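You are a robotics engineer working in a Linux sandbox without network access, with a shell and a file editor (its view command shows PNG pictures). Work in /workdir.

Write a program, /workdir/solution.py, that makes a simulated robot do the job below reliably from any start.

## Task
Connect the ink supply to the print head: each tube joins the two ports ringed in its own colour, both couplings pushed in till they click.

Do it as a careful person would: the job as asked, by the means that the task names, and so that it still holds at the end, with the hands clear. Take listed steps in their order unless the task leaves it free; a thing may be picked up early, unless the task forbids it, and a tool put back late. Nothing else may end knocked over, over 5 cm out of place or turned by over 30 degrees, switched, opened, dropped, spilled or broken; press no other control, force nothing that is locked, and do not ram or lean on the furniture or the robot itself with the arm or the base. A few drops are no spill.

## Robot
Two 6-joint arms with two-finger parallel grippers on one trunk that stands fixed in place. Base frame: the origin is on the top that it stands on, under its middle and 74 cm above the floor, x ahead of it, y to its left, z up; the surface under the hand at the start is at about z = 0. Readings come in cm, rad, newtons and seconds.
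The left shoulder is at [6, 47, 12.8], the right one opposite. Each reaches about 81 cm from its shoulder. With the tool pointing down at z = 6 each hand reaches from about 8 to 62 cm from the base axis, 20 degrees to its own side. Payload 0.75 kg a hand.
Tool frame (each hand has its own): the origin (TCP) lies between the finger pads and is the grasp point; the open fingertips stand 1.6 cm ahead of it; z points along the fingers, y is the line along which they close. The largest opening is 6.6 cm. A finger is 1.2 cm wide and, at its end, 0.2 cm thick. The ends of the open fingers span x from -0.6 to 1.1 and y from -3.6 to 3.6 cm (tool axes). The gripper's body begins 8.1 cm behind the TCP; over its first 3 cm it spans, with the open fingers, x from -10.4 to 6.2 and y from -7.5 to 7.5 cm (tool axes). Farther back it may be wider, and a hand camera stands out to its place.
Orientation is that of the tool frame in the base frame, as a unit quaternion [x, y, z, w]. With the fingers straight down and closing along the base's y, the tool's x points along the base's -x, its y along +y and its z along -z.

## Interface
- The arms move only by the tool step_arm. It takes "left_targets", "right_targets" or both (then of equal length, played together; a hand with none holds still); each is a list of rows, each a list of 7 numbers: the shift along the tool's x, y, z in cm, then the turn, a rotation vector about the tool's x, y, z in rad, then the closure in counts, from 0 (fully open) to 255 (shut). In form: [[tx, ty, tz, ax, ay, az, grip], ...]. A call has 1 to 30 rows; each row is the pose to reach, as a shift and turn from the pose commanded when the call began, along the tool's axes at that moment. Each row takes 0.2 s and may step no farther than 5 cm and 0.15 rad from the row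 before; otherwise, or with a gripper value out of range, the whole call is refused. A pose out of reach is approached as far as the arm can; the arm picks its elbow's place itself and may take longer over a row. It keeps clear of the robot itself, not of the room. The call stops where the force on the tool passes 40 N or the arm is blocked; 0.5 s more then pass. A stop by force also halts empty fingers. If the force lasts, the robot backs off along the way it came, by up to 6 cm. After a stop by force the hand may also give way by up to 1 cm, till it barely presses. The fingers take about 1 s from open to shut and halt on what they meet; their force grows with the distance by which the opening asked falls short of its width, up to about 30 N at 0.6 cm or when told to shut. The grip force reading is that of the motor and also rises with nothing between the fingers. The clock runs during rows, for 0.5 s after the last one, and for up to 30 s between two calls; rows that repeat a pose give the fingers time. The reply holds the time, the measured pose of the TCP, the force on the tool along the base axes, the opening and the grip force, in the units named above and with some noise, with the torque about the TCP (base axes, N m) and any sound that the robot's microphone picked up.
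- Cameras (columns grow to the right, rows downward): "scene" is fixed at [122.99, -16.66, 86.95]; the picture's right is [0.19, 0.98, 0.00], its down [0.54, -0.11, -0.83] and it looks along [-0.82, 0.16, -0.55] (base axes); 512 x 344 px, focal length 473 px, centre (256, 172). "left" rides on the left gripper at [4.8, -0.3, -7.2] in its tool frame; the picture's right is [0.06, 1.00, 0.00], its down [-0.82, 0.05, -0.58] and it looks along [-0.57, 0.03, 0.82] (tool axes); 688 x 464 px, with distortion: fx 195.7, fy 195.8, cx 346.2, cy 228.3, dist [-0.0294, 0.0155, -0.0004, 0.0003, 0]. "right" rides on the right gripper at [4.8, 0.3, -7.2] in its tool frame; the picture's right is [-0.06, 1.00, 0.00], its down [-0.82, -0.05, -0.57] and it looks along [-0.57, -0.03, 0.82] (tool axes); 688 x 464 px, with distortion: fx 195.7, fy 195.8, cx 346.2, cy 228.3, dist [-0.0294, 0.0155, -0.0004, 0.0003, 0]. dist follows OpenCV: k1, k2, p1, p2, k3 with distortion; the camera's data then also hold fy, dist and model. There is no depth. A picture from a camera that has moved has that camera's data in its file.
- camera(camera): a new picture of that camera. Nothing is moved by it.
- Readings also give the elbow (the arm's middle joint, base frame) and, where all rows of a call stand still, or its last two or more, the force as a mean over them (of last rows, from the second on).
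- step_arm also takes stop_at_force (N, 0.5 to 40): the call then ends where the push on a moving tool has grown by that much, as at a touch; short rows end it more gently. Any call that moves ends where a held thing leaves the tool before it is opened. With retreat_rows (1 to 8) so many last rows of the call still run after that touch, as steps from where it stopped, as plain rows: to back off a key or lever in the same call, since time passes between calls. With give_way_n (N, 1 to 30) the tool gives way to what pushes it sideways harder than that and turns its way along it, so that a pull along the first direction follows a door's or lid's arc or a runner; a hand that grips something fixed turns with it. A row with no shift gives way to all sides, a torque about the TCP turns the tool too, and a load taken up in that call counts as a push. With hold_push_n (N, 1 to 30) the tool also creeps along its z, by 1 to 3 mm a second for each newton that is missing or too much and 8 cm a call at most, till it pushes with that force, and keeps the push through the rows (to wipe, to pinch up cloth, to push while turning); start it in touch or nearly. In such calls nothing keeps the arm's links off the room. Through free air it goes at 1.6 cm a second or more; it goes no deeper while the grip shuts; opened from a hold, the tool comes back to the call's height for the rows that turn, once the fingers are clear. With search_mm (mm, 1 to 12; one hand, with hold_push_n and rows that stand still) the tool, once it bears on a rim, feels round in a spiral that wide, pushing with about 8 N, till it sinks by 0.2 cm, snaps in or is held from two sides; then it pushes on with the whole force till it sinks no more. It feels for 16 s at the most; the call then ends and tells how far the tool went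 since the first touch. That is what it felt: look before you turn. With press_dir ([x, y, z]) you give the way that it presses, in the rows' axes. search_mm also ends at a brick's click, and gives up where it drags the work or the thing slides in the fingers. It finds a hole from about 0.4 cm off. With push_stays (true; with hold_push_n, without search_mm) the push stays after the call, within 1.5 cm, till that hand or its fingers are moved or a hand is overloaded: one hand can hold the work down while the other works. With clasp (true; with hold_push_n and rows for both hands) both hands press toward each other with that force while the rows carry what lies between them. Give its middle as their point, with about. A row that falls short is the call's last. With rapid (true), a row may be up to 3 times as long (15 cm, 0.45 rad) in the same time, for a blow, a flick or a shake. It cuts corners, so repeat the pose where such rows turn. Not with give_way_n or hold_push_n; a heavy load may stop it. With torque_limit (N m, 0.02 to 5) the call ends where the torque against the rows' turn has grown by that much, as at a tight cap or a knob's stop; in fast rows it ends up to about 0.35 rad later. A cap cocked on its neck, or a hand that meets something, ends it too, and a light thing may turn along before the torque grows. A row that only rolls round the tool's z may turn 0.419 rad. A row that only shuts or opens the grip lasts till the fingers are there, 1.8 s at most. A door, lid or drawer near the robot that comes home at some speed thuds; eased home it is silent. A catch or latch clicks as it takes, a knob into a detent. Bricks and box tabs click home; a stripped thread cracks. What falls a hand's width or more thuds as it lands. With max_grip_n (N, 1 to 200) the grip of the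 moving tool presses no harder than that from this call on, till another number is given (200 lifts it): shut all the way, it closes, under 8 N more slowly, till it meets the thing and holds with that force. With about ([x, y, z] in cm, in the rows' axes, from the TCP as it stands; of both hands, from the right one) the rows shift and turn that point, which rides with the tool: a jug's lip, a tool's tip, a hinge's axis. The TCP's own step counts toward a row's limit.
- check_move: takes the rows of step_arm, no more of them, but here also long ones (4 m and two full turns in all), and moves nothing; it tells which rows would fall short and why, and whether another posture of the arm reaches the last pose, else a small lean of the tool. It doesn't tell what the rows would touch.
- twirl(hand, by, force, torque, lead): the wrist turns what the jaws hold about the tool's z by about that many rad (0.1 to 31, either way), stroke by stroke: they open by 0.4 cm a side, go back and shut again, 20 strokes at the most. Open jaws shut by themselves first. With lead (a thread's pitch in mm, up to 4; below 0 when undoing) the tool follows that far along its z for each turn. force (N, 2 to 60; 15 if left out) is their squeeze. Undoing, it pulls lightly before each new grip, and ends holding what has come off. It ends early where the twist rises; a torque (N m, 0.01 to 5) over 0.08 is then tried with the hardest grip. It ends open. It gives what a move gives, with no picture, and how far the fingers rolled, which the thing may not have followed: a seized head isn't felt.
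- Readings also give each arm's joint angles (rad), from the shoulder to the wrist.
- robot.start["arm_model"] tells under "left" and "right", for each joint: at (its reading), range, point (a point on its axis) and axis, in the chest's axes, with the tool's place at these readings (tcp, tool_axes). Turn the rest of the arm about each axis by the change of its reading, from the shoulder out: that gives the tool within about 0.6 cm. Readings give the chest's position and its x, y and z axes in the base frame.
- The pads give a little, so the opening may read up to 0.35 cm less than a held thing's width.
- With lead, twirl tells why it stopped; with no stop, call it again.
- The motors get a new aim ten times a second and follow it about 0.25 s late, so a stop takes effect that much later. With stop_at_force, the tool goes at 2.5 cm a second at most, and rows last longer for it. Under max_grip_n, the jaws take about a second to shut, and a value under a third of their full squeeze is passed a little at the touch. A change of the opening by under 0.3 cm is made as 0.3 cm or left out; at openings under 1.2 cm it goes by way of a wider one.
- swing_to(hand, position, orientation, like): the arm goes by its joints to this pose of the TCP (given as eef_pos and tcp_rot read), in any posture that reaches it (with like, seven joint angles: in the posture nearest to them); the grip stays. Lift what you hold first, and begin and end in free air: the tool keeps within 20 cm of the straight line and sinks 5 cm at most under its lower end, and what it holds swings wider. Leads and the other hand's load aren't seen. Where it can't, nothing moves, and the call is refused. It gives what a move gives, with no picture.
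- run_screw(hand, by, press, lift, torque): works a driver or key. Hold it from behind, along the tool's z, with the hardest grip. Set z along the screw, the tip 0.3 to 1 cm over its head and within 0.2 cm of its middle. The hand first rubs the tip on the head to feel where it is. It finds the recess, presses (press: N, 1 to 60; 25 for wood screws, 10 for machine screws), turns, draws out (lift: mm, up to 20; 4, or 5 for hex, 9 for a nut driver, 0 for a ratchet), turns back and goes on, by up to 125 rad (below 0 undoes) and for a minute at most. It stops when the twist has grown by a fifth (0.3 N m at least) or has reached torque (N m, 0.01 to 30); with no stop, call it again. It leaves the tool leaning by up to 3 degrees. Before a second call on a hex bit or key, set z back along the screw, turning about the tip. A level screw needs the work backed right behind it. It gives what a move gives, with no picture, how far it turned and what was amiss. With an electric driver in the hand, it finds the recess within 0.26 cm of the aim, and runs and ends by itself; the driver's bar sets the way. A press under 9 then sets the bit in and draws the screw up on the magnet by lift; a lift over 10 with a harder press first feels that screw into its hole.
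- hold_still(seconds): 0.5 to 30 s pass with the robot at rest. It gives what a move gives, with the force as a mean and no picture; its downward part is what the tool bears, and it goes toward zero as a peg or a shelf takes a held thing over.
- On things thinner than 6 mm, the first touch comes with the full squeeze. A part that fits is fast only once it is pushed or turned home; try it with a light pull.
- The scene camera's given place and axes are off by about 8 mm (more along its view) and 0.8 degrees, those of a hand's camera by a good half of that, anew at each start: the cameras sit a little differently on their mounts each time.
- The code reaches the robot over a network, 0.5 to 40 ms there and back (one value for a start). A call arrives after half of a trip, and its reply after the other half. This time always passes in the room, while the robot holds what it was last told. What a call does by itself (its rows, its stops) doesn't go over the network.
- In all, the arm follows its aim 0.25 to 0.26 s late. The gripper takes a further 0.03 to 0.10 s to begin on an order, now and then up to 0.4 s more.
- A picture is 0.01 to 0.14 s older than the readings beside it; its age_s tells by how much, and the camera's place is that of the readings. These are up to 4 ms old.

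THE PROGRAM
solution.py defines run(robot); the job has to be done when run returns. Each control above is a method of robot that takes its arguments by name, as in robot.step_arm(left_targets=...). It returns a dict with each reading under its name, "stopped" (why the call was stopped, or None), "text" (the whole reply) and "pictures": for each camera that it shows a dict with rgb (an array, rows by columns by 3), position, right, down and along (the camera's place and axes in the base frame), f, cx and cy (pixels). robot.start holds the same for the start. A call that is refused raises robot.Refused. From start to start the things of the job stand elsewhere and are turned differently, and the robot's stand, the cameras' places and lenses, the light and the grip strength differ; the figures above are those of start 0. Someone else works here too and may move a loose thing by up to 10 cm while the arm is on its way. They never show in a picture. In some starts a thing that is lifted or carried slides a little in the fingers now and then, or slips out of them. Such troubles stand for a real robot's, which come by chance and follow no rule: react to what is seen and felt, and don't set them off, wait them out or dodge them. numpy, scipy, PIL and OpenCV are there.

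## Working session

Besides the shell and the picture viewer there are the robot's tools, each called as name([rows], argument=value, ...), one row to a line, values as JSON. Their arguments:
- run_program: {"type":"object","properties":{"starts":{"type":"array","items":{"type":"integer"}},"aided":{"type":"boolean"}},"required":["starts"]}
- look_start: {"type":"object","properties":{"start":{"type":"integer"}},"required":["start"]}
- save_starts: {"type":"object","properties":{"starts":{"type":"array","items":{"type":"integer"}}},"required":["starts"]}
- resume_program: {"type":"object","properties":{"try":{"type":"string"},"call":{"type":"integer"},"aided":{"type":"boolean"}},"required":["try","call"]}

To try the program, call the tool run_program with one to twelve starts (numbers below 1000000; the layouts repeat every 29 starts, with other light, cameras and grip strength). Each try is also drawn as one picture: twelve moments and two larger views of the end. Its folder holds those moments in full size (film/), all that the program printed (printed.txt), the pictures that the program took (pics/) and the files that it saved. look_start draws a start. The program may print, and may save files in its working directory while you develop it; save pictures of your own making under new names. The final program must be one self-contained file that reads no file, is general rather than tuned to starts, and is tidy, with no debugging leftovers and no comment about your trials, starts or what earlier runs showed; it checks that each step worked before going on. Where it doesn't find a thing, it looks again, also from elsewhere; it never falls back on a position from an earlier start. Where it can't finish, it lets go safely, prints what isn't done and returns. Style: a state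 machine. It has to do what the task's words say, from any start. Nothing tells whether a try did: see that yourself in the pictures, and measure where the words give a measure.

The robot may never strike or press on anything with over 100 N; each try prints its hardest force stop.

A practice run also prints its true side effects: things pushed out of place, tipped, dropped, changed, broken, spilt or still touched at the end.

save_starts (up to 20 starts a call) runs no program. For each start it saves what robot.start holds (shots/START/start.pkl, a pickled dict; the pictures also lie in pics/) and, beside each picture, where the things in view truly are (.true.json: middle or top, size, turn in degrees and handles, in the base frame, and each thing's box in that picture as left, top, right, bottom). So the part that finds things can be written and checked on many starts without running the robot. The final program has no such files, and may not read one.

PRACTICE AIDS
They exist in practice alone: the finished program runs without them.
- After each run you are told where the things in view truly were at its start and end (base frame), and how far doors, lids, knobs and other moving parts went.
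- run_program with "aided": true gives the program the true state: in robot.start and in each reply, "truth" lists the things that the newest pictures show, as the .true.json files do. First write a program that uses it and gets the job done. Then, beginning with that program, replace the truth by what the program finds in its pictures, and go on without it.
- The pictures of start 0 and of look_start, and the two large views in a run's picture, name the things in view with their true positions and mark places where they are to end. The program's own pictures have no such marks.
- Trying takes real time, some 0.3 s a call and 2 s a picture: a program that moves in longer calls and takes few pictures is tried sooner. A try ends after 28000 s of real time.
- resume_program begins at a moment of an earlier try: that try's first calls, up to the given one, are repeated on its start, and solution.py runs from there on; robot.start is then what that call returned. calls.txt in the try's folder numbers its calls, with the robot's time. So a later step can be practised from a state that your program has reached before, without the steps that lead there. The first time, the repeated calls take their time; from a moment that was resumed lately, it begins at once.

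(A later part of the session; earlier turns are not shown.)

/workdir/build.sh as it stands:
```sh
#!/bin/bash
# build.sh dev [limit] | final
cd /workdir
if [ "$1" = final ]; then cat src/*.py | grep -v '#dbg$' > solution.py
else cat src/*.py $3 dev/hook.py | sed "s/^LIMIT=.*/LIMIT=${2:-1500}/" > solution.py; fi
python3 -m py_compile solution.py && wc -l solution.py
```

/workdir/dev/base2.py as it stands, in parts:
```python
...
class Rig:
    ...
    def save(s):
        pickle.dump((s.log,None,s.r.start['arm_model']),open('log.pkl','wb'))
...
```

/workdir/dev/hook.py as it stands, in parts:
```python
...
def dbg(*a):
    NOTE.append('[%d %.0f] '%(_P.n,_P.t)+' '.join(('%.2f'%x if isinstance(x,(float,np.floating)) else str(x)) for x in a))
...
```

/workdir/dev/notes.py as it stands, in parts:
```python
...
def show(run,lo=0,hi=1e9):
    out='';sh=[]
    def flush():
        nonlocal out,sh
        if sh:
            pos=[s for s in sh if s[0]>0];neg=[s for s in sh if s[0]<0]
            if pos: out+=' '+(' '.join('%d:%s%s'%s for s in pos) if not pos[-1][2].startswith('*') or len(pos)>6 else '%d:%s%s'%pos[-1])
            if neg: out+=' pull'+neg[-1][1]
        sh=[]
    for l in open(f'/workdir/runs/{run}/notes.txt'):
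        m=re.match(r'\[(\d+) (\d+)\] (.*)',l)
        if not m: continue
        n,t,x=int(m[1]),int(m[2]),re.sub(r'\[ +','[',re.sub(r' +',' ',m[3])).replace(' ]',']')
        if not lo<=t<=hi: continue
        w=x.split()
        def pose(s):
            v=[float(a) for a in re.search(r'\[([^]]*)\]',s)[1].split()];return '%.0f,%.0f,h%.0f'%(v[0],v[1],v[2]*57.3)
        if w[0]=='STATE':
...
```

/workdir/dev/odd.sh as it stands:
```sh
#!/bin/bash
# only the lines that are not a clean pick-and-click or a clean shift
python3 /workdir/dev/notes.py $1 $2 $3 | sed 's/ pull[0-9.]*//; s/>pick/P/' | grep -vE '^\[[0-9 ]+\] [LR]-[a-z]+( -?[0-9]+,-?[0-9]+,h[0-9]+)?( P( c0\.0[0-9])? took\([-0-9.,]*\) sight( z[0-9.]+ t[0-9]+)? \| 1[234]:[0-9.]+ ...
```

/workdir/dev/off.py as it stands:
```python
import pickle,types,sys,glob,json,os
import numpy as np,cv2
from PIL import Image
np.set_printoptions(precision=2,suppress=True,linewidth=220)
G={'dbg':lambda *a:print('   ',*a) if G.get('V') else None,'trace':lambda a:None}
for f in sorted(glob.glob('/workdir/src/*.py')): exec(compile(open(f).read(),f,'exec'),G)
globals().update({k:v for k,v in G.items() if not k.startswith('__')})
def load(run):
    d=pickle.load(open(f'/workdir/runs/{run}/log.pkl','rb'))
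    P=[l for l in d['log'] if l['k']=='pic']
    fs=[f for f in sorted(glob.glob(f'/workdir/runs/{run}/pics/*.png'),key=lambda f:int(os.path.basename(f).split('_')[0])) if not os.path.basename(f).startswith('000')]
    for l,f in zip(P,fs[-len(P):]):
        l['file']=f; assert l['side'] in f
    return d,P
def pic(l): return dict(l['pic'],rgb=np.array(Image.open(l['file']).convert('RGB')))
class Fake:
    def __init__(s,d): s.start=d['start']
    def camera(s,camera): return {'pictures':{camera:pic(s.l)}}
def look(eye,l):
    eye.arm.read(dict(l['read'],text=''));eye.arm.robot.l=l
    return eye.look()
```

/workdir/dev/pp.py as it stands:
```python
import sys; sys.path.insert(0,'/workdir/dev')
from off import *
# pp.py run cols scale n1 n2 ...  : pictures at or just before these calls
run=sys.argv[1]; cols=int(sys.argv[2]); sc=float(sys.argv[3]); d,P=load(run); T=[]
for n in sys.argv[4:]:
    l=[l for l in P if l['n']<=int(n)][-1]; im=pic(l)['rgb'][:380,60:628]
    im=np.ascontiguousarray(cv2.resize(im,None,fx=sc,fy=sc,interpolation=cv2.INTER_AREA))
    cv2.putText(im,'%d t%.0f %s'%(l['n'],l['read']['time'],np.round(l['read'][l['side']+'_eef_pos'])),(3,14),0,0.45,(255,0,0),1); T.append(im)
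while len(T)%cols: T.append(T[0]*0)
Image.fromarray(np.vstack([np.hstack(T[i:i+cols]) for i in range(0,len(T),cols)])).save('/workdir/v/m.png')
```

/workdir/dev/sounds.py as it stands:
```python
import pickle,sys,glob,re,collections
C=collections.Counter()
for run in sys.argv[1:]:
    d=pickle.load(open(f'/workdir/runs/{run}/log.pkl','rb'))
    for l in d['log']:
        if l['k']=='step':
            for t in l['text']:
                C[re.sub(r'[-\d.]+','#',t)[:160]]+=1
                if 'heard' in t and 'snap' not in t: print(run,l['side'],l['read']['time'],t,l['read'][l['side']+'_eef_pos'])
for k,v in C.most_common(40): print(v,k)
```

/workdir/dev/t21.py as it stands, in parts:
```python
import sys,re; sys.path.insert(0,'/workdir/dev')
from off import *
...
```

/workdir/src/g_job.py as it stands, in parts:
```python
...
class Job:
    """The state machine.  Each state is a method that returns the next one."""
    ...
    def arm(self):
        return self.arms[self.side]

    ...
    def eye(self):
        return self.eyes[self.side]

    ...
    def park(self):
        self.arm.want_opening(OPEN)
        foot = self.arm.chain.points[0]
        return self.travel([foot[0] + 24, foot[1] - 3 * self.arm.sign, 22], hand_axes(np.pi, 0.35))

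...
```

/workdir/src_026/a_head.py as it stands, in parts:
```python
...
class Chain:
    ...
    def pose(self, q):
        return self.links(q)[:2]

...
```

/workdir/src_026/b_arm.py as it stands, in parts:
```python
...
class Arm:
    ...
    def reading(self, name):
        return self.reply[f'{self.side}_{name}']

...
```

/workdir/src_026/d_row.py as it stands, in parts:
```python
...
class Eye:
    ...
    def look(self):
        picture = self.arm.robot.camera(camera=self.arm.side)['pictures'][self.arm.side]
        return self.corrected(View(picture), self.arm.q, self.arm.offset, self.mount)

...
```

run_program(starts=[3016,3017,3019,3020,3021,3023,3025,3028,3031,3032,3034,3036])

```text
start 3016: the program ran to its end; ended at 806 s after 611 calls; force stops 0; side effects: none; picture: runs/026_start3016/film.png
truly, at the start (base frame, cm): yellow ink tube middle [38.9, 15.7, 0.3]; yellow coupling middle [41.6, -10.4, 0.7], turned -171.0 degrees; yellow coupling middle [36.0, 41.8, 0.7], turned 5.0 degrees; black ink tube middle [38.6, -7.7, 0.3]; black coupling middle [38.2, -33.9, 0.7], turned -1.0 degrees; black coupling middle [41.0, 18.3, 0.8], turned 143.0 degrees; green ink tube middle [32.7, 10.5, 0.3]; green coupling middle [36.0, -15.5, 0.7], turned -173.0 degrees; green coupling middle [29.2, 36.6, 0.7], turned -172.0 degrees; pink ink tube middle [25.6, -4.9, 0.4]; pink coupling middle [33.1, -29.3, 0.7], turned -177.0 degrees; pink coupling middle [20.4, 19.2, 0.7], turned -19.0 degrees; white ink tube middle [29.4, 9.7, 0.4]; white coupling middle [24.2, -14.8, 0.8], turned 108.0 degrees; white coupling middle [25.0, 35.1, 0.7], turned 16.0 degrees; blue ink tube middle [23.6, -7.0, 0.3]
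truly, at the end (base frame, cm): yellow ink tube middle [26.6, 5.1, 3.0]; yellow coupling middle [17.2, -14.3, 4.0], turned 90.0 degrees; yellow coupling middle [17.2, 24.5, 4.0], turned 60.0 degrees; black ink tube middle [27.2, -9.3, 2.7]; black coupling middle [17.2, -27.8, 4.0], turned 90.0 degrees; black coupling middle [17.2, 9.3, 4.0], turned 93.0 degrees; green ink tube middle [29.6, 7.2, 1.8]; green coupling middle [17.2, -5.3, 4.0], turned -109.0 degrees; green coupling middle [17.2, 20.7, 4.0], turned 83.0 degrees; pink ink tube middle [29.3, -5.1, 1.7]; pink coupling middle [17.2, -18.8, 4.0], turned -90.0 degrees; pink coupling middle [17.2, 5.5, 4.0], turned -90.0 degrees; white ink tube middle [29.9, 1.4, 1.7]; white coupling middle [17.2, -9.8, 4.0], turned -93.0 degrees; white coupling middle [17.2, 13.1, 4.0], turned 86.0 degrees; blue ink tube middle [25.6, -3.1, 2.0]
calls 611 sim 806.1 real 1503 cpu 18

start 3017: the program ran to its end; ended at 802 s after 622 calls; force stops 0; side effects: none; picture: runs/026_start3017/film.png
truly, at the start (base frame, cm): yellow ink tube middle [42.8, 3.1, 0.3]; yellow coupling middle [43.6, -23.2, 0.7], turned -178.0 degrees; yellow coupling middle [42.1, 29.4, 0.7], turned 2.0 degrees; black ink tube middle [39.9, -4.7, 0.3]; black coupling middle [40.4, -31.0, 0.7], turned -179.0 degrees; black coupling middle [39.5, 21.6, 0.7], turned 1.0 degrees; green ink tube middle [32.8, 10.1, 0.3]; green coupling middle [33.1, -16.1, 0.7], turned -179.0 degrees; green coupling middle [32.5, 36.4, 0.7], turned -178.0 degrees; pink ink tube middle [25.6, -5.5, 0.4]; pink coupling middle [31.5, -30.3, 0.7], turned -3.0 degrees; pink coupling middle [17.1, 19.1, 0.7], turned -171.0 degrees; white ink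 tube middle [28.8, 3.2, 0.5]; white coupling middle [24.1, -20.7, 0.7], turned 140.0 degrees; white coupling middle [19.1, 25.7, 0.7], turned 45.0 degrees; blue ink tube middle [22.8, 6.4, 0.3]
truly, at the end (base frame, cm): yellow ink tube middle [26.7, 5.2, 2.6]; yellow coupling middle [17.2, -14.3, 4.0], turned 91.0 degrees; yellow coupling middle [17.2, 24.5, 4.0], turned 91.0 degrees; black ink tube middle [27.2, -9.2, 2.5]; black coupling middle [17.2, -27.8, 4.0], turned 91.0 degrees; black coupling middle [17.2, 9.3, 4.0], turned 91.0 degrees; green ink tube middle [28.2, 5.4, 2.1]; green coupling middle [17.2, -5.3, 4.0], turned 93.0 degrees; green coupling middle [17.2, 20.7, 4.0], turned -85.0 degrees; pink ink tube middle [29.6, -6.2, 1.6]; pink coupling middle [17.2, -18.8, 4.0], turned 91.0 degrees; pink coupling middle [17.2, 5.5, 4.0], turned 89.0 degrees; white ink tube middle [29.9, 1.4, 1.7]; white coupling middle [17.2, -9.8, 4.0], turned -105.0 degrees; white coupling middle [17.2, 13.1, 4.0], turned 89.0 degrees; blue ink tube middle [25.5, -3.1, 1.7]
calls 622 sim 801.5 real 1433 cpu 22

start 3019: the program ran to its end; ended at 733 s after 564 calls; force stops 0; side effects: none; picture: runs/026_start3019/film.png
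truly, at the start (base frame, cm): yellow ink tube middle [39.4, 12.1, 0.3]; yellow coupling middle [41.2, -14.1, 0.7], turned -176.0 degrees; yellow coupling middle [37.7, 38.3, 0.7], turned 4.0 degrees; black ink tube middle [39.7, -9.6, 0.3]; black coupling middle [41.4, -35.8, 0.7], turned -176.0 degrees; black coupling middle [38.2, 16.6, 0.7], turned 3.0 degrees; green ink tube middle [33.0, 11.7, 0.3]; green coupling middle [35.1, -13.9, 0.7], turned 170.0 degrees; green coupling middle [32.0, 37.3, 0.7], turned 165.0 degrees; pink ink tube middle [31.7, 0.7, 0.4]; pink coupling middle [33.0, -25.3, 0.7], turned 11.0 degrees; pink coupling middle [33.2, 26.8, 0.7], turned 179.0 degrees; white ink tube middle [25.8, 8.5, 0.3]; white coupling middle [29.3, -17.6, 0.7], turned 1.0 degrees; white coupling middle [22.2, 34.5, 0.7], turned 7.0 degrees; blue ink tube middle [23.1, -5.3, 0.3]
truly, at the end (base frame, cm): yellow ink tube middle [26.5, 5.2, 2.7]; yellow coupling middle [17.2, -14.3, 4.0], turned 89.0 degrees; yellow coupling middle [17.2, 24.5, 4.0], turned 81.0 degrees; black ink tube middle [27.2, -9.2, 2.6]; black coupling middle [17.2, -27.8, 4.0], turned -58.0 degrees; black coupling middle [17.2, 9.3, 4.0], turned 90.0 degrees; green ink tube middle [29.5, 7.2, 1.8]; green coupling middle [17.2, -5.3, 4.0], turned 67.0 degrees; green coupling middle [17.2, 20.7, 4.0], turned 89.0 degrees; pink ink tube middle [29.7, -6.3, 1.6]; pink coupling middle [17.2, -18.8, 4.0], turned 91.0 degrees; pink coupling middle [17.2, 5.5, 4.0], turned 78.0 degrees; white ink tube middle [29.8, 1.4, 1.6]; white coupling middle [17.2, -9.8, 4.0], turned -118.0 degrees; white coupling middle [17.2, 13.1, 4.0], turned 88.0 degrees; blue ink tube middle [25.5, -3.2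, 1.7]
calls 564 sim 732.7 real 1287 cpu 15

start 3020: the program ran to its end; ended at 709 s after 550 calls; force stops 0; side effects: none; picture: runs/026_start3020/film.png
truly, at the start (base frame, cm): yellow ink tube middle [41.7, 6.3, 0.3]; yellow coupling middle [42.9, -20.0, 0.7], turned -177.0 degrees; yellow coupling middle [40.6, 32.5, 0.7], turned 2.0 degrees; black ink tube middle [34.5, -13.6, 0.3]; black coupling middle [31.4, -39.2, 0.7], turned -176.0 degrees; black coupling middle [38.7, 12.1, 0.7], turned 3.0 degrees; green ink tube middle [34.0, 6.7, 0.5]; green coupling middle [37.5, -19.0, 0.7], turned -163.0 degrees; green coupling middle [34.4, 32.9, 0.7], turned 3.0 degrees; pink ink tube middle [31.2, -2.5, 0.4]; pink coupling middle [34.9, -28.2, 0.7], turned -170.0 degrees; pink coupling middle [30.5, 23.7, 0.7], turned 3.0 degrees; white ink tube middle [26.4, 12.1, 0.3]; white coupling middle [27.3, -14.1, 0.7], turned -9.0 degrees; white coupling middle [25.4, 38.4, 0.7], turned 2.0 degrees; blue ink tube middle [24.5, -6.5, 0.3]
truly, at the end (base frame, cm): yellow ink tube middle [26.6, 5.1, 2.9]; yellow coupling middle [17.2, -14.3, 4.0], turned 89.0 degrees; yellow coupling middle [17.2, 24.5, 4.0], turned 87.0 degrees; black ink tube middle [27.2, -9.2, 2.6]; black coupling middle [17.2, -27.7, 4.0], turned 92.0 degrees; black coupling middle [17.3, 9.3, 3.9], turned 75.0 degrees; green ink tube middle [29.6, 7.6, 1.8]; green coupling middle [17.2, -5.3, 4.0], turned 88.0 degrees; green coupling middle [17.2, 20.7, 4.0], turned -87.0 degrees; pink ink tube middle [29.7, -6.4, 1.7]; pink coupling middle [17.2, -18.8, 4.0], turned 91.0 degrees; pink coupling middle [17.2, 5.5, 4.0], turned 87.0 degrees; white ink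 tube middle [29.7, 1.0, 1.7]; white coupling middle [17.2, -9.8, 4.0], turned -90.0 degrees; white coupling middle [17.2, 13.1, 4.0], turned -91.0 degrees; blue ink tube middle [25.4, -3.2, 1.7]
calls 550 sim 708.7 real 1258 cpu 14

start 3021: the program ran to its end; ended at 720 s after 555 calls; force stops 0; side effects: none; picture: runs/026_start3021/film.png
truly, at the start (base frame, cm): yellow ink tube middle [40.2, 4.8, 0.3]; yellow coupling middle [42.0, -21.4, 0.7], turned -175.0 degrees; yellow coupling middle [38.6, 31.0, 0.7], turned 2.0 degrees; black ink tube middle [37.5, -4.5, 0.4]; black coupling middle [34.5, -30.6, 0.7], turned -5.0 degrees; black coupling middle [40.4, 21.6, 0.7], turned 128.0 degrees; green ink tube middle [33.2, 5.0, 0.3]; green coupling middle [33.9, -21.2, 0.7], turned -177.0 degrees; green coupling middle [36.1, 30.9, 0.7], turned 165.0 degrees; pink ink tube middle [37.6, -2.5, 0.4]; pink coupling middle [41.8, -28.4, 0.7], turned 5.0 degrees; pink coupling middle [35.3, 23.5, 0.7], turned 176.0 degrees; white ink tube middle [30.1, 16.8, 0.3]; white coupling middle [31.9, -9.2, 0.7], turned 14.0 degrees; white coupling middle [31.8, 42.9, 0.7], turned -5.0 degrees; blue ink tube middle [26.5, 7.8, 0.3]
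truly, at the end (base frame, cm): yellow ink tube middle [26.8, 5.2, 2.7]; yellow coupling middle [17.2, -14.2, 4.0], turned 91.0 degrees; yellow coupling middle [17.2, 24.5, 4.0], turned 86.0 degrees; black ink tube middle [27.2, -9.2, 2.4]; black coupling middle [17.2, -27.7, 4.0], turned 87.0 degrees; black coupling middle [17.2, 9.3, 4.0], turned 88.0 degrees; green ink tube middle [28.2, 5.4, 2.1]; green coupling middle [17.2, -5.3, 4.0], turned -97.0 degrees; green coupling middle [17.2, 20.7, 4.0], turned -91.0 degrees; pink ink tube middle [29.8, -6.6, 1.9]; pink coupling middle [17.2, -18.8, 4.0], turned -80.0 degrees; pink coupling middle [17.2, 5.5, 4.0], turned -91.0 degrees; white ink tube middle [29.8, 1.2, 1.5]; white coupling middle [17.2, -9.8, 4.0], turned 97.0 degrees; white coupling middle [17.2, 13.1, 4.0], turned 73.0 degrees; blue ink tube middle [25.5, -3.2, 1.6]
calls 555 sim 720.2 real 1330 cpu 14

start 3023: the program ran to its end; ended at 730 s after 555 calls; force stops 0; side effects: none; picture: runs/026_start3023/film.png
truly, at the start (base frame, cm): yellow ink tube middle [41.6, 11.8, 0.3]; yellow coupling middle [41.3, -14.5, 0.7], turned 180.0 degrees; yellow coupling middle [42.1, 38.1, 0.7], turned -1.0 degrees; black ink tube middle [39.6, -0.2, 0.3]; black coupling middle [38.6, -26.5, 0.7], turned 178.0 degrees; black coupling middle [40.4, 26.1, 0.7], turned -1.0 degrees; green ink tube middle [34.1, 10.8, 0.4]; green coupling middle [31.2, -15.3, 0.7], turned 2.0 degrees; green coupling middle [34.9, 37.0, 0.7], turned 178.0 degrees; pink ink tube middle [33.0, -7.0, 0.3]; pink coupling middle [35.6, -33.0, 0.7], turned 178.0 degrees; pink coupling middle [31.3, 18.9, 0.7], turned 176.0 degrees; white ink tube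 middle [21.6, 17.1, 0.3]; white coupling middle [21.6, -9.2, 0.7], turned 0.0 degrees; white coupling middle [21.5, 43.4, 0.7], turned -1.0 degrees; blue ink tube middle [22.9, 6.1, 0.3]
truly, at the end (base frame, cm): yellow ink tube middle [26.6, 5.0, 2.9]; yellow coupling middle [17.2, -14.3, 4.0], turned -95.0 degrees; yellow coupling middle [17.2, 24.5, 4.0], turned 82.0 degrees; black ink tube middle [27.2, -9.1, 2.5]; black coupling middle [17.2, -27.7, 4.0], turned 89.0 degrees; black coupling middle [17.2, 9.3, 4.0], turned 92.0 degrees; green ink tube middle [29.5, 7.6, 1.7]; green coupling middle [17.2, -5.3, 4.0], turned -94.0 degrees; green coupling middle [17.2, 20.7, 4.0], turned -90.0 degrees; pink ink tube middle [29.7, -7.3, 1.7]; pink coupling middle [17.2, -18.8, 4.0], turned 95.0 degrees; pink coupling middle [17.2, 5.5, 4.0], turned 91.0 degrees; white ink tube middle [29.9, 1.6, 1.7]; white coupling middle [17.2, -9.8, 4.0], turned 89.0 degrees; white coupling middle [17.3, 13.1, 4.0], turned 93.0 degrees; blue ink tube middle [25.4, -3.3, 1.7]
calls 555 sim 730.4 real 1240 cpu 15

start 3025: the program ran to its end; ended at 691 s after 541 calls; force stops 0; side effects: none; picture: runs/026_start3025/film.png
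truly, at the start (base frame, cm): yellow ink tube middle [38.7, 10.9, 0.3]; yellow coupling middle [42.1, -14.7, 0.7], turned 174.0 degrees; yellow coupling middle [35.7, 36.4, 0.7], turned -9.0 degrees; black ink tube middle [38.1, -4.7, 0.4]; black coupling middle [38.8, -30.8, 0.7], turned -178.0 degrees; black coupling middle [43.6, 20.1, 0.7], turned 93.0 degrees; green ink tube middle [24.4, 11.1, 0.4]; green coupling middle [18.0, -13.8, 0.7], turned 153.0 degrees; green coupling middle [24.1, 37.1, 0.7], turned 6.0 degrees; pink ink tube middle [33.4, -5.8, 0.3]; pink coupling middle [34.4, -32.1, 0.7], turned 2.0 degrees; pink coupling middle [32.2, 20.5, 0.7], turned -177.0 degrees; white ink tube middle [29.3, 6.4, 0.3]; white coupling middle [29.8, -19.8, 0.7], turned -166.0 degrees; white coupling middle [28.9, 32.7, 0.7], turned 1.0 degrees; blue ink tube middle [22.6, 1.3, 0.3]
truly, at the end (base frame, cm): yellow ink tube middle [26.6, 5.2, 2.9]; yellow coupling middle [17.2, -14.2, 4.0], turned 90.0 degrees; yellow coupling middle [17.2, 24.5, 4.0], turned 80.0 degrees; black ink tube middle [27.2, -9.1, 2.5]; black coupling middle [17.2, -27.7, 4.0], turned 83.0 degrees; black coupling middle [17.2, 9.3, 4.0], turned 96.0 degrees; green ink tube middle [29.5, 7.3, 1.6]; green coupling middle [17.2, -5.3, 4.0], turned 91.0 degrees; green coupling middle [17.2, 20.7, 4.0], turned -85.0 degrees; pink ink tube middle [29.7, -6.9, 1.7]; pink coupling middle [17.2, -18.8, 4.0], turned -100.0 degrees; pink coupling middle [17.2, 5.5, 4.0], turned 90.0 degrees; white ink tube middle [29.9, 1.6, 1.7]; white coupling middle [17.2, -9.8, 4.0], turned 91.0 degrees; white coupling middle [17.2, 13.1, 4.0], turned 33.0 degrees; blue ink tube middle [25.4, -3.3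, 1.6]
calls 541 sim 690.9 real 1403 cpu 14

start 3028: the program ran to its end; ended at 709 s after 541 calls; force stops 0; side effects: none; picture: runs/026_start3028/film.png
truly, at the start (base frame, cm): yellow ink tube middle [41.7, 7.9, 0.3]; yellow coupling middle [42.8, -18.4, 0.7], turned -177.0 degrees; yellow coupling middle [40.6, 34.2, 0.7], turned 2.0 degrees; black ink tube middle [41.0, -2.4, 0.3]; black coupling middle [42.5, -28.6, 0.7], turned -177.0 degrees; black coupling middle [39.7, 23.8, 0.7], turned -174.0 degrees; green ink tube middle [24.5, 10.5, 0.3]; green coupling middle [18.6, -15.0, 0.8], turned -9.0 degrees; green coupling middle [27.9, 36.5, 0.7], turned 172.0 degrees; pink ink tube middle [34.9, -6.1, 0.3]; pink coupling middle [37.0, -32.3, 0.7], turned 5.0 degrees; pink coupling middle [32.7, 20.1, 0.7], turned -175.0 degrees; white ink tube middle [19.8, 4.7, 0.3]; white coupling middle [17.2, -20.9, 0.7], turned 157.0 degrees; white coupling middle [18.2, 30.9, 0.7], turned 5.0 degrees; blue ink tube middle [23.6, -6.3, 0.4]
truly, at the end (base frame, cm): yellow ink tube middle [26.5, 5.0, 2.7]; yellow coupling middle [17.2, -14.3, 4.0], turned 95.0 degrees; yellow coupling middle [17.2, 24.5, 4.0], turned 91.0 degrees; black ink tube middle [27.1, -9.1, 2.4]; black coupling middle [17.2, -27.8, 4.0], turned 90.0 degrees; black coupling middle [17.2, 9.3, 4.0], turned -98.0 degrees; green ink tube middle [28.0, 4.7, 1.6]; green coupling middle [17.2, -5.3, 4.0], turned -91.0 degrees; green coupling middle [17.2, 20.7, 4.0], turned -90.0 degrees; pink ink tube middle [29.6, -7.8, 1.7]; pink coupling middle [17.2, -18.8, 4.0], turned 95.0 degrees; pink coupling middle [17.2, 5.5, 4.0], turned 89.0 degrees; white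 ink tube middle [29.4, 3.1, 1.6]; white coupling middle [17.2, -9.8, 4.0], turned -91.0 degrees; white coupling middle [17.2, 13.1, 4.0], turned -88.0 degrees; blue ink tube middle [25.3, -2.5, 1.6]
calls 541 sim 708.9 real 1475 cpu 14

start 3031: the program ran to its end; ended at 942 s after 697 calls; force stops 0; side effects: none; picture: runs/026_start3031/film.png
truly, at the start (base frame, cm): yellow ink tube middle [42.3, 12.7, 0.3]; yellow coupling middle [43.7, -13.6, 0.7], turned -177.0 degrees; yellow coupling middle [41.0, 38.9, 0.7], turned 3.0 degrees; black ink tube middle [38.8, 0.3, 0.3]; black coupling middle [38.4, -26.0, 0.7], turned 179.0 degrees; black coupling middle [39.3, 26.5, 0.7], turned -1.0 degrees; green ink tube middle [34.1, 5.1, 0.3]; green coupling middle [34.6, -21.2, 0.7], turned -179.0 degrees; green coupling middle [33.7, 31.3, 0.7], turned -178.0 degrees; pink ink tube middle [22.1, 3.6, 0.5]; pink coupling middle [16.9, -21.9, 0.7], turned 177.0 degrees; pink coupling middle [24.7, 29.0, 0.7], turned 14.0 degrees; white ink tube middle [21.8, 10.4, 0.4]; white coupling middle [24.7, -15.6, 0.7], turned 180.0 degrees; white coupling middle [21.6, 36.1, 0.7], turned -15.0 degrees; blue ink tube middle [21.6, -2.8, 0.3]
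truly, at the end (base frame, cm): yellow ink tube middle [25.8, 5.1, 3.2]; yellow coupling middle [17.2, -14.2, 4.0], turned -90.0 degrees; yellow coupling middle [17.2, 24.5, 4.0], turned -90.0 degrees; black ink tube middle [26.2, -9.6, 2.8]; black coupling middle [17.2, -27.8, 4.0], turned 96.0 degrees; black coupling middle [17.2, 9.3, 4.0], turned 88.0 degrees; green ink tube middle [29.6, 7.7, 1.8]; green coupling middle [17.2, -5.3, 4.0], turned 88.0 degrees; green coupling middle [17.2, 20.7, 4.0], turned -1.0 degrees; pink ink tube middle [29.7, -6.3, 1.6]; pink coupling middle [17.2, -18.8, 4.0], turned -92.0 degrees; pink coupling middle [17.2, 5.5, 4.0], turned 87.0 degrees; white ink tube middle [29.8, 1.6, 1.7]; white coupling middle [17.2, -9.8, 3.9], turned 101.0 degrees; white coupling middle [17.2, 13.1, 4.0], turned -88.0 degrees; blue ink tube middle [25.5, -3.2, 1.6]
calls 697 sim 941.5 real 1784 cpu 24

start 3032: the program ran to its end; ended at 785 s after 609 calls; force stops 0; side effects: none; picture: runs/026_start3032/film.png
truly, at the start (base frame, cm): yellow ink tube middle [40.3, 8.0, 0.3]; yellow coupling middle [43.1, -18.1, 0.7], turned -174.0 degrees; yellow coupling middle [37.7, 34.2, 0.7], turned 6.0 degrees; black ink tube middle [37.1, -9.1, 0.3]; black coupling middle [36.4, -35.3, 0.7], turned 178.0 degrees; black coupling middle [38.0, 17.2, 0.7], turned -2.0 degrees; green ink tube middle [33.7, 3.9, 0.3]; green coupling middle [35.7, -22.3, 0.7], turned -21.0 degrees; green coupling middle [31.7, 30.1, 0.7], turned -175.0 degrees; pink ink tube middle [23.5, -12.2, 0.3]; pink coupling middle [24.5, -38.5, 0.7], turned 2.0 degrees; pink coupling middle [22.3, 14.0, 0.7], turned -177.0 degrees; white ink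 tube middle [27.2, 16.5, 0.3]; white coupling middle [26.6, -9.7, 0.7], turned -38.0 degrees; white coupling middle [27.8, 42.8, 0.7], turned -2.0 degrees; blue ink tube middle [23.5, 10.2, 0.3]
truly, at the end (base frame, cm): yellow ink tube middle [26.6, 5.0, 2.9]; yellow coupling middle [17.2, -14.3, 4.0], turned -117.0 degrees; yellow coupling middle [17.2, 24.5, 4.0], turned 89.0 degrees; black ink tube middle [27.2, -9.2, 2.5]; black coupling middle [17.2, -27.8, 3.9], turned 101.0 degrees; black coupling middle [17.2, 9.3, 4.0], turned 84.0 degrees; green ink tube middle [29.5, 7.5, 1.8]; green coupling middle [17.2, -5.3, 4.0], turned -96.0 degrees; green coupling middle [17.2, 20.7, 4.0], turned -89.0 degrees; pink ink tube middle [29.4, -5.7, 1.6]; pink coupling middle [17.2, -18.8, 4.0], turned -92.0 degrees; pink coupling middle [17.2, 5.5, 4.0], turned -90.0 degrees; white ink tube middle [29.9, 1.4, 1.8]; white coupling middle [17.2, -9.8, 4.0], turned 92.0 degrees; white coupling middle [17.2, 13.1, 4.0], turned -88.0 degrees; blue ink tube middle [25.5, -3.1, 2.3]
calls 609 sim 785.3 real 1485 cpu 18

start 3034: the program ran to its end; ended at 702 s after 534 calls; force stops 0; side effects: none; picture: runs/026_start3034/film.png
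truly, at the start (base frame, cm): yellow ink tube middle [40.6, 12.7, 0.3]; yellow coupling middle [41.6, -13.5, 0.7], turned -178.0 degrees; yellow coupling middle [39.6, 39.0, 0.7], turned 2.0 degrees; black ink tube middle [37.0, 0.2, 0.3]; black coupling middle [35.4, -26.0, 0.7], turned 177.0 degrees; black coupling middle [38.7, 26.4, 0.7], turned -4.0 degrees; green ink tube middle [35.2, 17.2, 0.3]; green coupling middle [34.0, -9.0, 0.7], turned 178.0 degrees; green coupling middle [36.4, 43.4, 0.7], turned 178.0 degrees; pink ink tube middle [21.7, -6.0, 0.3]; pink coupling middle [24.5, -32.2, 0.7], turned 6.0 degrees; pink coupling middle [18.8, 20.1, 0.7], turned -174.0 degrees; white ink tube middle [30.1, 7.4, 0.3]; white coupling middle [29.9, -18.9, 0.7], turned -167.0 degrees; white coupling middle [30.3, 33.7, 0.7], turned -1.0 degrees; blue ink tube middle [25.5, 12.3, 0.3]
truly, at the end (base frame, cm): yellow ink tube middle [26.5, 10.0, 2.8]; yellow coupling middle [17.2, -9.3, 4.0], turned -91.0 degrees; yellow coupling middle [17.2, 29.5, 4.0], turned 90.0 degrees; black ink tube middle [27.1, -4.1, 2.5]; black coupling middle [17.2, -22.8, 4.0], turned 92.0 degrees; black coupling middle [17.2, 14.3, 4.0], turned 78.0 degrees; green ink tube middle [29.6, 12.5, 1.8]; green coupling middle [17.2, -0.3, 4.0], turned -139.0 degrees; green coupling middle [17.2, 25.7, 4.0], turned 88.0 degrees; pink ink tube middle [29.6, -1.2, 1.6]; pink coupling middle [17.2, -13.8, 4.0], turned 91.0 degrees; pink coupling middle [17.2, 10.5, 4.0], turned -91.0 degrees; white ink tube middle [29.9, 7.0, 1.7]; white coupling middle [17.2, -4.8, 4.0], turned 88.0 degrees; white coupling middle [17.2, 18.1, 4.0], turned -85.0 degrees; blue ink tube middle [25.3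, 1.7, 1.7]
calls 534 sim 701.9 real 1231 cpu 14

start 3036: the program ran to its end; ended at 892 s after 647 calls; force stops 0; side effects: none; picture: runs/026_start3036/film.png
truly, at the start (base frame, cm): yellow ink tube middle [42.6, 1.5, 0.3]; yellow coupling middle [42.7, -24.8, 0.7], turned -180.0 degrees; yellow coupling middle [42.5, 27.8, 0.7], turned 0.0 degrees; black ink tube middle [38.6, -8.7, 0.3]; black coupling middle [37.9, -34.9, 0.7], turned 179.0 degrees; black coupling middle [39.4, 17.6, 0.7], turned -2.0 degrees; green ink tube middle [26.8, 7.8, 0.4]; green coupling middle [17.6, -16.8, 0.7], turned 160.0 degrees; green coupling middle [37.8, 31.4, 0.7], turned 131.0 degrees; pink ink tube middle [30.7, -9.4, 0.3]; pink coupling middle [28.3, -35.4, 0.7], turned -4.0 degrees; pink coupling middle [37.4, 15.7, 0.7], turned 153.0 degrees; white ink tube middle [30.4, 13.3, 0.3]; white coupling middle [27.1, -12.8, 0.7], turned 175.0 degrees; white coupling middle [33.7, 39.3, 0.7], turned -8.0 degrees; blue ink tube middle [21.0, -5.3, 0.4]
truly, at the end (base frame, cm): yellow ink tube middle [26.6, 5.3, 2.1]; yellow coupling middle [17.2, -14.3, 4.0], turned 90.0 degrees; yellow coupling middle [17.2, 24.5, 4.0], turned 84.0 degrees; black ink tube middle [27.1, -9.6, 2.4]; black coupling middle [17.2, -27.8, 4.0], turned 80.0 degrees; black coupling middle [17.2, 9.3, 4.0], turned 90.0 degrees; green ink tube middle [26.5, 3.0, 2.2]; green coupling middle [17.2, -5.3, 4.0], turned 90.0 degrees; green coupling middle [17.4, 20.6, 4.1], turned 89.0 degrees; pink ink tube middle [27.5, -4.7, 1.7]; pink coupling middle [17.2, -18.8, 4.0], turned -91.0 degrees; pink coupling middle [17.2, 5.5, 4.0], turned -89.0 degrees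; white ink tube middle [26.3, 2.3, 2.5]; white coupling middle [17.3, -9.8, 4.0], turned 82.0 degrees; white coupling middle [17.2, 13.1, 4.0], turned 87.0 degrees; blue ink tube middle [25.7, -3.3, 1.7]
calls 647 sim 892.4 real 1701 cpu 23
```

```bash
cd /workdir; dev/odd.sh 026_start3036,026_start3031 | grep -vE 'sight \| 6:-?[0-9.]+ o[0-9.]+ 1[234]:[0-9.]+\* OK$' | cut -c1-420; python3 dev/sounds.py 026_start3036 026_start3031 | cut -c1-300; tail -32 runs/026_start3036/notes.txt | grep -E "seat (green|white)|check" | cut -c1-150
```

```text
===== 026_start3036
[100 134] R-green 19,-17,h243 >shift >tug at 21,-13,h243 to 35,-25,h-73/0.9 took(-0.29,0.26)
[185 248] R-blue 34,-28,h273 P >defer
[191 256] R-green 36,-25,h286 P took(0.29,1.28) >shift to 25,-23,h-117/1.0 took(-0.09,1.25)
[352 478] L-white 32,26,h37 >shift >tug at 29,24,h36
[360 490] L-white 32,26,h37 >shift >tug at 28,24,h36 to 41,16,h3/4.1 took(-0.00,0.26)
[378 522] L-white 42,16,h344 P c0.19 >shift >tug at 36,18,h0 to 38,29,h26/0.9 took(0.14,0.26)
[497 698] R-black 39,-29,h266 P took(-0.11,1.25) sight | 6:0.10 o0.13 6:0.13 o0.15 13:0.94* OK
[586 815] R-yellow 43,-17,h282 P took(0.26,1.25) >shift to 39,-19,h-93/0.9 took(0.25,1.25)
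[609 842] R-yellow 39,-19,h275 P took(-0.15,1.25) sight | 6:-0.01 o0.23 12:0.96* OK >check_ports {{}} >check_ports {{}} >check_ports >finish
===== 026_start3031
[100 135] R-blue 20,-29,h260 >shift >tug at 21,-25,h261 to 31,-27,h-66/0.3 took(-0.20,0.30)
[120 162] R-pink 18,-22,h264 >shift >tug at 21,-6,h234 c0.04 haul 31,2,h243 took(0.00,0.00)
[133 178] R-pink 18,-22,h261 >shift >tug at 20,-10,h261 haul 30,-4,h261 took(-0.40,0.00)
[146 196] R-pink 18,-22,h270 >shift >tug {NO WAY [36.89 -8. 19.] None} {NO WAY [44.39 -8. 19.] None} at 21,1,h261 haul 31,3,h252 took(0.07,0.00)
[159 214] R-pink 18,-22,h270 >shift >tug {NO WAY [36.89 -8. 19.] None} {NO WAY [44.39 -8. 19.] None} at 21,4,h261 c0.19
[165 224] R-pink 18,-22,h270 >shift >tug {NO WAY [36.89 -8. 19.] None} {NO WAY [44.39 -8. 19.] None} at 21,-2,h261
[171 234] R-pink 18,-22,h269 >shift >tug {NO WAY [36.89 -8. 19.] None} {NO WAY [44.39 -8. 19.] None} at 20,-4,h261 haul 30,-3,h252 took(-0.35,0.00)
[184 252] R-pink 18,-22,h270 >shift >tug {NO WAY [36.89 -8. 19.] None} {NO WAY [44.39 -8. 19.] None}
[246 341] L-pink 29,26,h81 P c0.29 >defer
[252 349] L-blue 30,23,h64 P c0.07 >defer
[284 397] R-white 27,-25,h273 P >defer
[387 533] R-pink 21,-22,h229 >shift >tug {NO WAY [36.89 -8. 19.] None} {NO WAY [44.39 -8. 19.] None} at 24,-19,h234 to 26,-27,h-108/0.2 took(0.00,0.25)
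[545 740] R-black 40,-26,h268 P took(-0.07,1.25) sight | 6:-0.01 o0.09 6:0.10 o0.11 12:0.79* OK
[662 899] R-yellow 32,-22,h270 P took(-0.17,1.25) sight | 12:0.99* OK >check_ports {{}} >check_ports {{}} >check_ports >finish
25 stopped in row # (right hand): the force on the tool changed by as much as was asked; the commanded pose now lies on the row's line, as far along as the tool go
24 heard: snap
18 stopped in row # (left hand): the force on the tool changed by as much as was asked; the commanded pose now lies on the row's line, as far along as the tool got
[637 881] STATE check_ports right yellow
[639 882] seat green -0.05 8.95
[639 882] seat white 0.13 9.42
[641 884] seat green -0.05 8.88
[641 884] seat white 0.05 13.85
[641 884] check {}
[641 884] STATE check_ports right yellow
[644 888] seat green 0.03 9.19
[644 888] seat white 0.00 14.60
[646 890] seat green 0.00 12.15
[646 890] seat white -0.02 14.22
[646 890] check {}
[646 890] STATE check_ports left yellow
```

```bash
cd /workdir && sed -n '/^\[120 /,/^\[184 /p' runs/026_start3031/notes.txt | grep -E "tug \[|close|touch|took" | cut -c1-130; grep -E "calib 9 \[|touch" runs/026_start3031/notes.txt | head -6 | cut -c1-130; python3 dev/pp.py 026_start3031 3 0.75 122 126 139 177 && cp v/m.png v/a.png && python3 dev/pp.py 026_start3036 2 0.75 644 646 && python3 -c "
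from PIL import Image
a=Image.open('/workdir/v/a.png');b=Image.open('/workdir/v/m.png');a.paste(b,(426,285));a.save('/workdir/v/m.png')" && echo ok
```

```text
[124 166] tug [21.48 -5.8   4.08] [  0. -24.] False
[126 170] close [21.31 -5.45  4.24] [-0.17  0.35  0.16] 0.04
[128 172] touch [-0.07 -0.29  0.24] stopped in row 4 (right hand): the force on the tool changed by as muc [-2.5, -4.6, 0.4]
[131 176] took 0.00 0.00 24.00 [0.07 0.39 0.15]
[137 183] tug [20.12 -9.7   4.56] [ 15. -24.] False
[139 187] close [19.99 -9.88  4.56] [-0.13 -0.18  0.  ] 0.00
[141 190] touch [ 0.05 -0.03  0.17] stopped in row 6 (right hand): the force on the tool changed by as muc [-1.4, -3.0, 0.0]
[144 194] took -0.40 0.00 24.60 [-0.2  -0.21 -0.25]
[150 202] tug [21.42  1.11  4.56] [  0. -24.] False
[152 206] close [21.25  1.18  4.4 ] [-0.17  0.07 -0.16] 0.00
[154 209] touch [ 0.4  -0.    0.67] stopped in row 6 (right hand): the force on the tool changed by as muc [0.3, -0.6, 1.8]
[157 212] took 0.07 0.00 24.80 [-0.54  0.28  0.22]
[163 220] tug [21.48  4.13  4.56] [  0. -24.] False
[165 224] close [21.21  4.08  4.56] [-0.27 -0.05  0.  ] 0.19
[169 230] tug [20.51 -1.79  4.56] [ 15. -24.] False
[171 234] close [20.24 -1.65  4.56] [-0.27  0.14  0.  ] 0.00
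[175 239] tug [20.16 -3.82  4.56] [ 15. -24.] False
[177 243] close [20.  -3.8  4.4] [-0.16  0.03 -0.16] 0.00
[179 247] touch [0.07 0.   0.18] stopped in row 7 (right hand): the force on the tool changed by as muc [3.2, 5.5, 1.4]
[182 250] took -0.35 0.00 25.00 [ 0.05 -0.29 -0.2 ]
[19 23] calib 9 [-0.11  0.24  0.23  2.41 -2.12 -2.2 ] [-0.4   0.59  0.83] [16.24 14.62 -0.01] 0.79
[26 34] touch [ 0.05 -0.05 -0.27] stopped in row 8 (left hand): the force on the tool changed by as much [-1.8, 2.8, -1.1]
[30 40] touch [-0.01 -0.03 -0.28] stopped in row 9 (left hand): the force on the tool changed by as much [1.1, -0.6, -1.2]
[50 66] calib 9 [-0.01  0.33 -0.66 -0.93 -2.87  4.01] [ 0.25 -0.07  0.86] [ 17.39 -16.63   0.  ] 0.83
[57 76] touch [ 0.03 -0.08  0.16] stopped in row 5 (right hand): the force on the tool changed by as muc [1.9, 2.4, 0.0]
[61 81] touch [-0.06 -0.05  0.13] stopped in row 6 (right hand): the force on the tool changed by as muc [1.0, 0.3, 0.1]
ok
```

View /workdir/v/m.png

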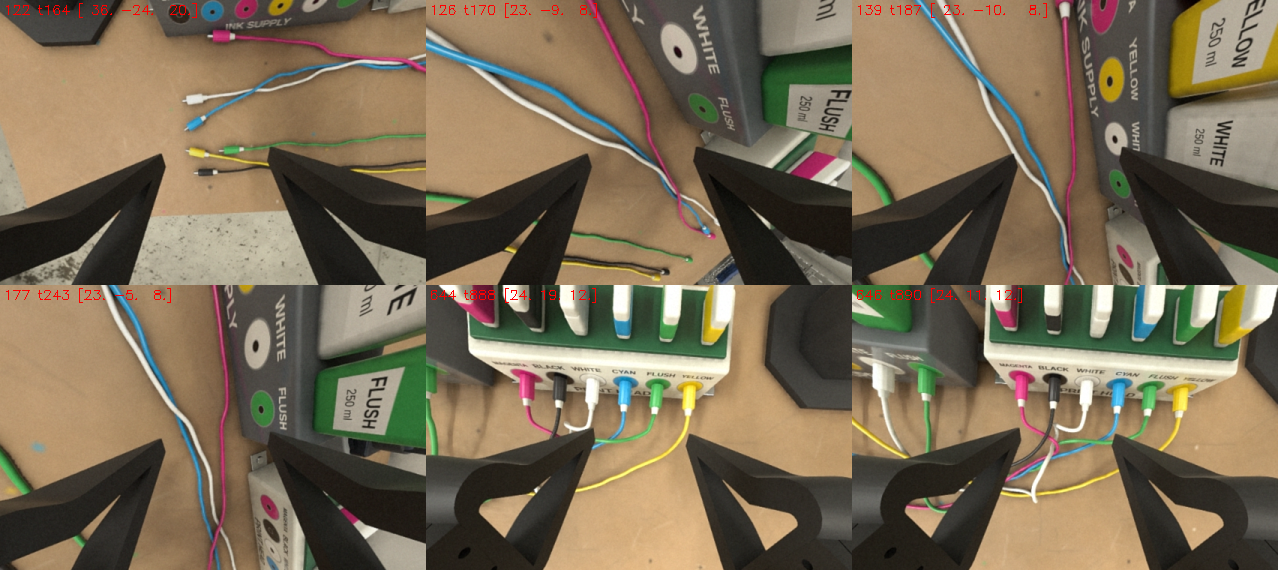

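```bash
cd /workdir && cat > dev/t22.py <<'E'
import glob,re,collections,sys
S=collections.defaultdict(list)
for f in sorted(glob.glob('/workdir/runs/0*_start*/notes.txt')):
    run=f.split('/')[-2]
    if int(run[:3])<int(sys.argv[1]): continue
    cur=None
    for l in open(f):
        m=re.match(r'\[(\d+) \d+\] tug \[([^]]*)\] \[([^]]*)\] (\w+)',l)
        if m: cur=(tuple(abs(round(float(a))) for a in m[3].split()),m[2].split()[:2],m[1])
        elif 'STATE' in l: cur=None
        elif cur and ' took ' in l:
            w=l.split(); S[cur[0]].append((float(w[4]),float(w[3]),run,cur[2]))
for k in sorted(S):
    print(k,len(S[k]),'ok',sum(a[0]>0.05 for a in S[k]),[(a[1],a[2][:3]+':'+a[2][9:],a[3]) for a in S[k] if a[0]<=0.05], 'heights ok',[a[1] for a in S[k] if a[0]>0.05][:12] if k[1] else '')
E
python3 dev/t22.py 17
```

```text
(0, 0) 51 ok 49 [(0.8, '018:7', '273'), (0.63, '023:2029', '907')] heights ok 
(0, 8) 2 ok 2 [] heights ok [-0.08, 0.0]
(0, 24) 11 ok 7 [(-0.52, '026:3017', '104'), (-0.43, '026:3017', '121'), (0.0, '026:3031', '124'), (0.07, '026:3031', '150')] heights ok [-0.22, -0.1, -0.11, -0.04, -0.3, -0.11, -0.2]
(15, 0) 2 ok 2 [] heights ok 
(15, 24) 10 ok 7 [(-0.18, '019:1010', '105'), (-0.4, '026:3031', '137'), (-0.35, '026:3031', '175')] heights ok [-0.41, -0.21, -0.22, -0.14, -0.46, -0.34, -0.29]
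(30, 24) 15 ok 4 [(-0.17, '018:1', '85'), (-0.12, '018:1', '109'), (-0.19, '018:1', '121'), (0.22, '018:1', '133'), (-0.27, '018:1', '145'), (0.36, '018:1', '181'), (0.09, '018:1', '193'), (0.12, '018:1', '205'), (0.19, '018:1', '217'), (-0.11, '018:1', '279'), (-0.5, '026:3017', '91')] heights ok [0.09, -0.24, -0.52, -0.26]
```

```bash
cd /workdir && cat > dev/x_pinch.py <<'E'

_shut = Job.shut
def shut(self, aim):
    if self.grasp.kind == 'tube': self.eye.look()
    dbg('before', self.arm.pose()[0] - self.grasp.place, self.arm.reading('opening'))
    _shut(self, aim)
    if self.grasp.kind == 'tube': self.eye.look()
Job.shut = shut
E
./build.sh dev 260 dev/x_pinch.py
```

```text
1741 solution.py
```

run_program(starts=[3031,3017])

```text
start 3031: the program ran to its end; ended at 260 s after 195 calls; force stops 0; side effects: il white tube b is still touched; picture: runs/027_start3031/film.png
truly, at the start (base frame, cm): yellow ink tube middle [42.3, 12.7, 0.3]; yellow coupling middle [43.7, -13.6, 0.7], turned -177.0 degrees; yellow coupling middle [41.0, 38.9, 0.7], turned 3.0 degrees; black ink tube middle [38.8, 0.3, 0.3]; black coupling middle [38.4, -26.0, 0.7], turned 179.0 degrees; black coupling middle [39.3, 26.5, 0.7], turned -1.0 degrees; green ink tube middle [34.1, 5.1, 0.3]; green coupling middle [34.6, -21.2, 0.7], turned -179.0 degrees; green coupling middle [33.7, 31.3, 0.7], turned -178.0 degrees; pink ink tube middle [22.1, 3.6, 0.5]; pink coupling middle [16.9, -21.9, 0.7], turned 177.0 degrees; pink coupling middle [24.7, 29.0, 0.7], turned 14.0 degrees; white ink tube middle [21.8, 10.4, 0.4]; white coupling middle [24.7, -15.6, 0.7], turned 180.0 degrees; white coupling middle [21.6, 36.1, 0.7], turned -15.0 degrees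; blue ink tube middle [21.6, -2.8, 0.3]
truly, at the end (base frame, cm): yellow ink tube middle [39.0, -1.1, 0.4]; yellow coupling middle [35.1, -27.0, 0.7], turned 166.0 degrees; yellow coupling middle [41.4, 25.1, 0.7], turned -4.0 degrees; black ink tube middle [38.8, 0.3, 0.3]; black coupling middle [38.4, -26.0, 0.7], turned 179.0 degrees; black coupling middle [39.2, 26.5, 0.7], turned -1.0 degrees; green ink tube middle [34.1, 5.1, 0.3]; green coupling middle [34.6, -21.2, 0.7], turned -179.0 degrees; green coupling middle [33.7, 31.3, 0.7], turned -4.0 degrees; pink ink tube middle [29.5, 10.2, 0.4]; pink coupling middle [23.1, -14.1, 0.8], turned 92.0 degrees; pink coupling middle [23.9, 34.4, 0.7], turned 35.0 degrees; white ink tube middle [30.1, 5.8, 0.5]; white coupling middle [25.6, -20.1, 0.7], turned -157.0 degrees; white coupling middle [38.3, 30.4, 1.0], turned -40.0 degrees; blue ink tube middle [25.0, -2.9, 0.4]
calls 196 sim 260.3 real 389 cpu 10

start 3017: the program ran to its end; ended at 261 s after 198 calls; force stops 0; side effects: none; picture: runs/027_start3017/film.png
truly, at the start (base frame, cm): yellow ink tube middle [42.8, 3.1, 0.3]; yellow coupling middle [43.6, -23.2, 0.7], turned -178.0 degrees; yellow coupling middle [42.1, 29.4, 0.7], turned 2.0 degrees; black ink tube middle [39.9, -4.7, 0.3]; black coupling middle [40.4, -31.0, 0.7], turned -179.0 degrees; black coupling middle [39.5, 21.6, 0.7], turned 1.0 degrees; green ink tube middle [32.8, 10.1, 0.3]; green coupling middle [33.1, -16.1, 0.7], turned -179.0 degrees; green coupling middle [32.5, 36.4, 0.7], turned -178.0 degrees; pink ink tube middle [25.6, -5.5, 0.4]; pink coupling middle [31.5, -30.3, 0.7], turned -3.0 degrees; pink coupling middle [17.1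, 19.1, 0.7], turned -171.0 degrees; white ink tube middle [28.8, 3.2, 0.5]; white coupling middle [24.1, -20.7, 0.7], turned 140.0 degrees; white coupling middle [19.1, 25.7, 0.7], turned 45.0 degrees; blue ink tube middle [22.8, 6.4, 0.3]
truly, at the end (base frame, cm): yellow ink tube middle [42.8, 3.1, 0.3]; yellow coupling middle [43.6, -23.2, 0.7], turned -178.0 degrees; yellow coupling middle [42.1, 29.4, 0.7], turned 2.0 degrees; black ink tube middle [39.9, -4.7, 0.3]; black coupling middle [40.4, -31.0, 0.7], turned -179.0 degrees; black coupling middle [39.5, 21.6, 0.7], turned 1.0 degrees; green ink tube middle [34.1, 0.5, 0.3]; green coupling middle [34.9, -25.7, 0.7], turned -175.0 degrees; green coupling middle [32.7, 26.7, 0.7], turned 5.0 degrees; pink ink tube middle [25.6, -5.5, 0.4]; pink coupling middle [31.7, -30.4, 0.7], turned -3.0 degrees; pink coupling middle [17.1, 19.1, 0.7], turned -171.0 degrees; white ink tube middle [31.2, 2.5, 0.4]; white coupling middle [23.7, -21.4, 0.7], turned -34.0 degrees; white coupling middle [28.2, 27.9, 0.7], turned -165.0 degrees; blue ink tube middle [21.8, 6.8, 0.3]
calls 199 sim 260.6 real 375 cpu 16
```

```bash
cd /workdir && for r in 027_start3031 027_start3017; do grep -E "tug \[|before|took .* 0\.[0-4][0-9] 2" runs/$r/notes.txt | cut -c1-80; done; cat > dev/t23.py <<'E'
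import sys,re; sys.path.insert(0,'/workdir/dev')
from off import *
T=[]
for run in sys.argv[1:]:
    d,P=load(run)
    for l in open(f'/workdir/runs/{run}/notes.txt'):
        m=re.match(r'\[(\d+) \d+\] before',l)
        if not m: continue
        k=[i for i,p in enumerate(P) if p['n']==int(m[1])]
        if not k: continue
        ims=[]
        for p in P[k[0]:k[0]+2]:
            im=np.ascontiguousarray(cv2.resize(pic(p)['rgb'][160:250,300:390],None,fx=2,fy=2,interpolation=cv2.INTER_CUBIC))
            cv2.putText(im,'%s:%d %.2f'%(run[9:],p['n'],p['read'][p['side']+'_opening']),(3,14),0,0.45,(255,0,0),1); ims.append(im)
        T.append(np.vstack(ims))
Image.fromarray(np.hstack(T[:8])).save('/workdir/v/m.png')
E
python3 dev/t23.py 027_start3031 027_start3017 && echo ok
```

```text
[70 96] before [-0.08 -0.02  0.19] 2.30
[89 121] before [-0.02 -0.07  0.23] 2.25
[104 139] tug [ 20.68 -24.34   4.4 ] [ 15. -24.] False
[110 148] before [ 0.03 -0.14  0.06] 1.52
[125 169] before [0.01 0.07 0.14] 2.30
[140 188] tug [21.55 -5.62  4.08] [  0. -24.] False
[146 196] before [-0.01  0.03  0.29] 1.60
[171 227] before [-0.02  0.09 -0.31] 2.30
[190 253] before [-0.13  0.03 -0.13] 2.25
[75 102] before [-0.13  0.04  0.2 ] 2.26
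[94 124] tug [ 18.25 -14.09   4.4 ] [ 30. -24.] False
[100 133] before [-0.12 -0.05 -0.12] 1.55
[103 136] took -0.61 0.00 26.00 [ 0.24 -0.12 -0.47]
[109 144] tug [19.02 -9.82  4.56] [ 15. -24.] False
[115 153] before [-0.18 -0.22 -0.02] 1.64
[118 155] took -0.55 0.00 24.40 [ 0.   -0.35 -0.41]
[128 167] tug [20.06 -2.95  4.24] [  0. -24.] False
[134 175] before [-0.   -0.01  0.05] 1.67
[137 177] took -0.51 0.00 25.70 [-0.2  -0.1  -0.36]
[147 189] tug [22.74  7.05  4.24] [  0. -24.] False
[157 202] tug [25.83 12.27  4.24] [-15.  -8.] False
[167 216] tug [23.79  9.07  4.08] [  0. -16.] False
[177 230] tug [26.27 13.22  4.4 ] [-15. -16.] False
[192 253] before [-0.04 -0.01 -0.15] 2.26
ok
```

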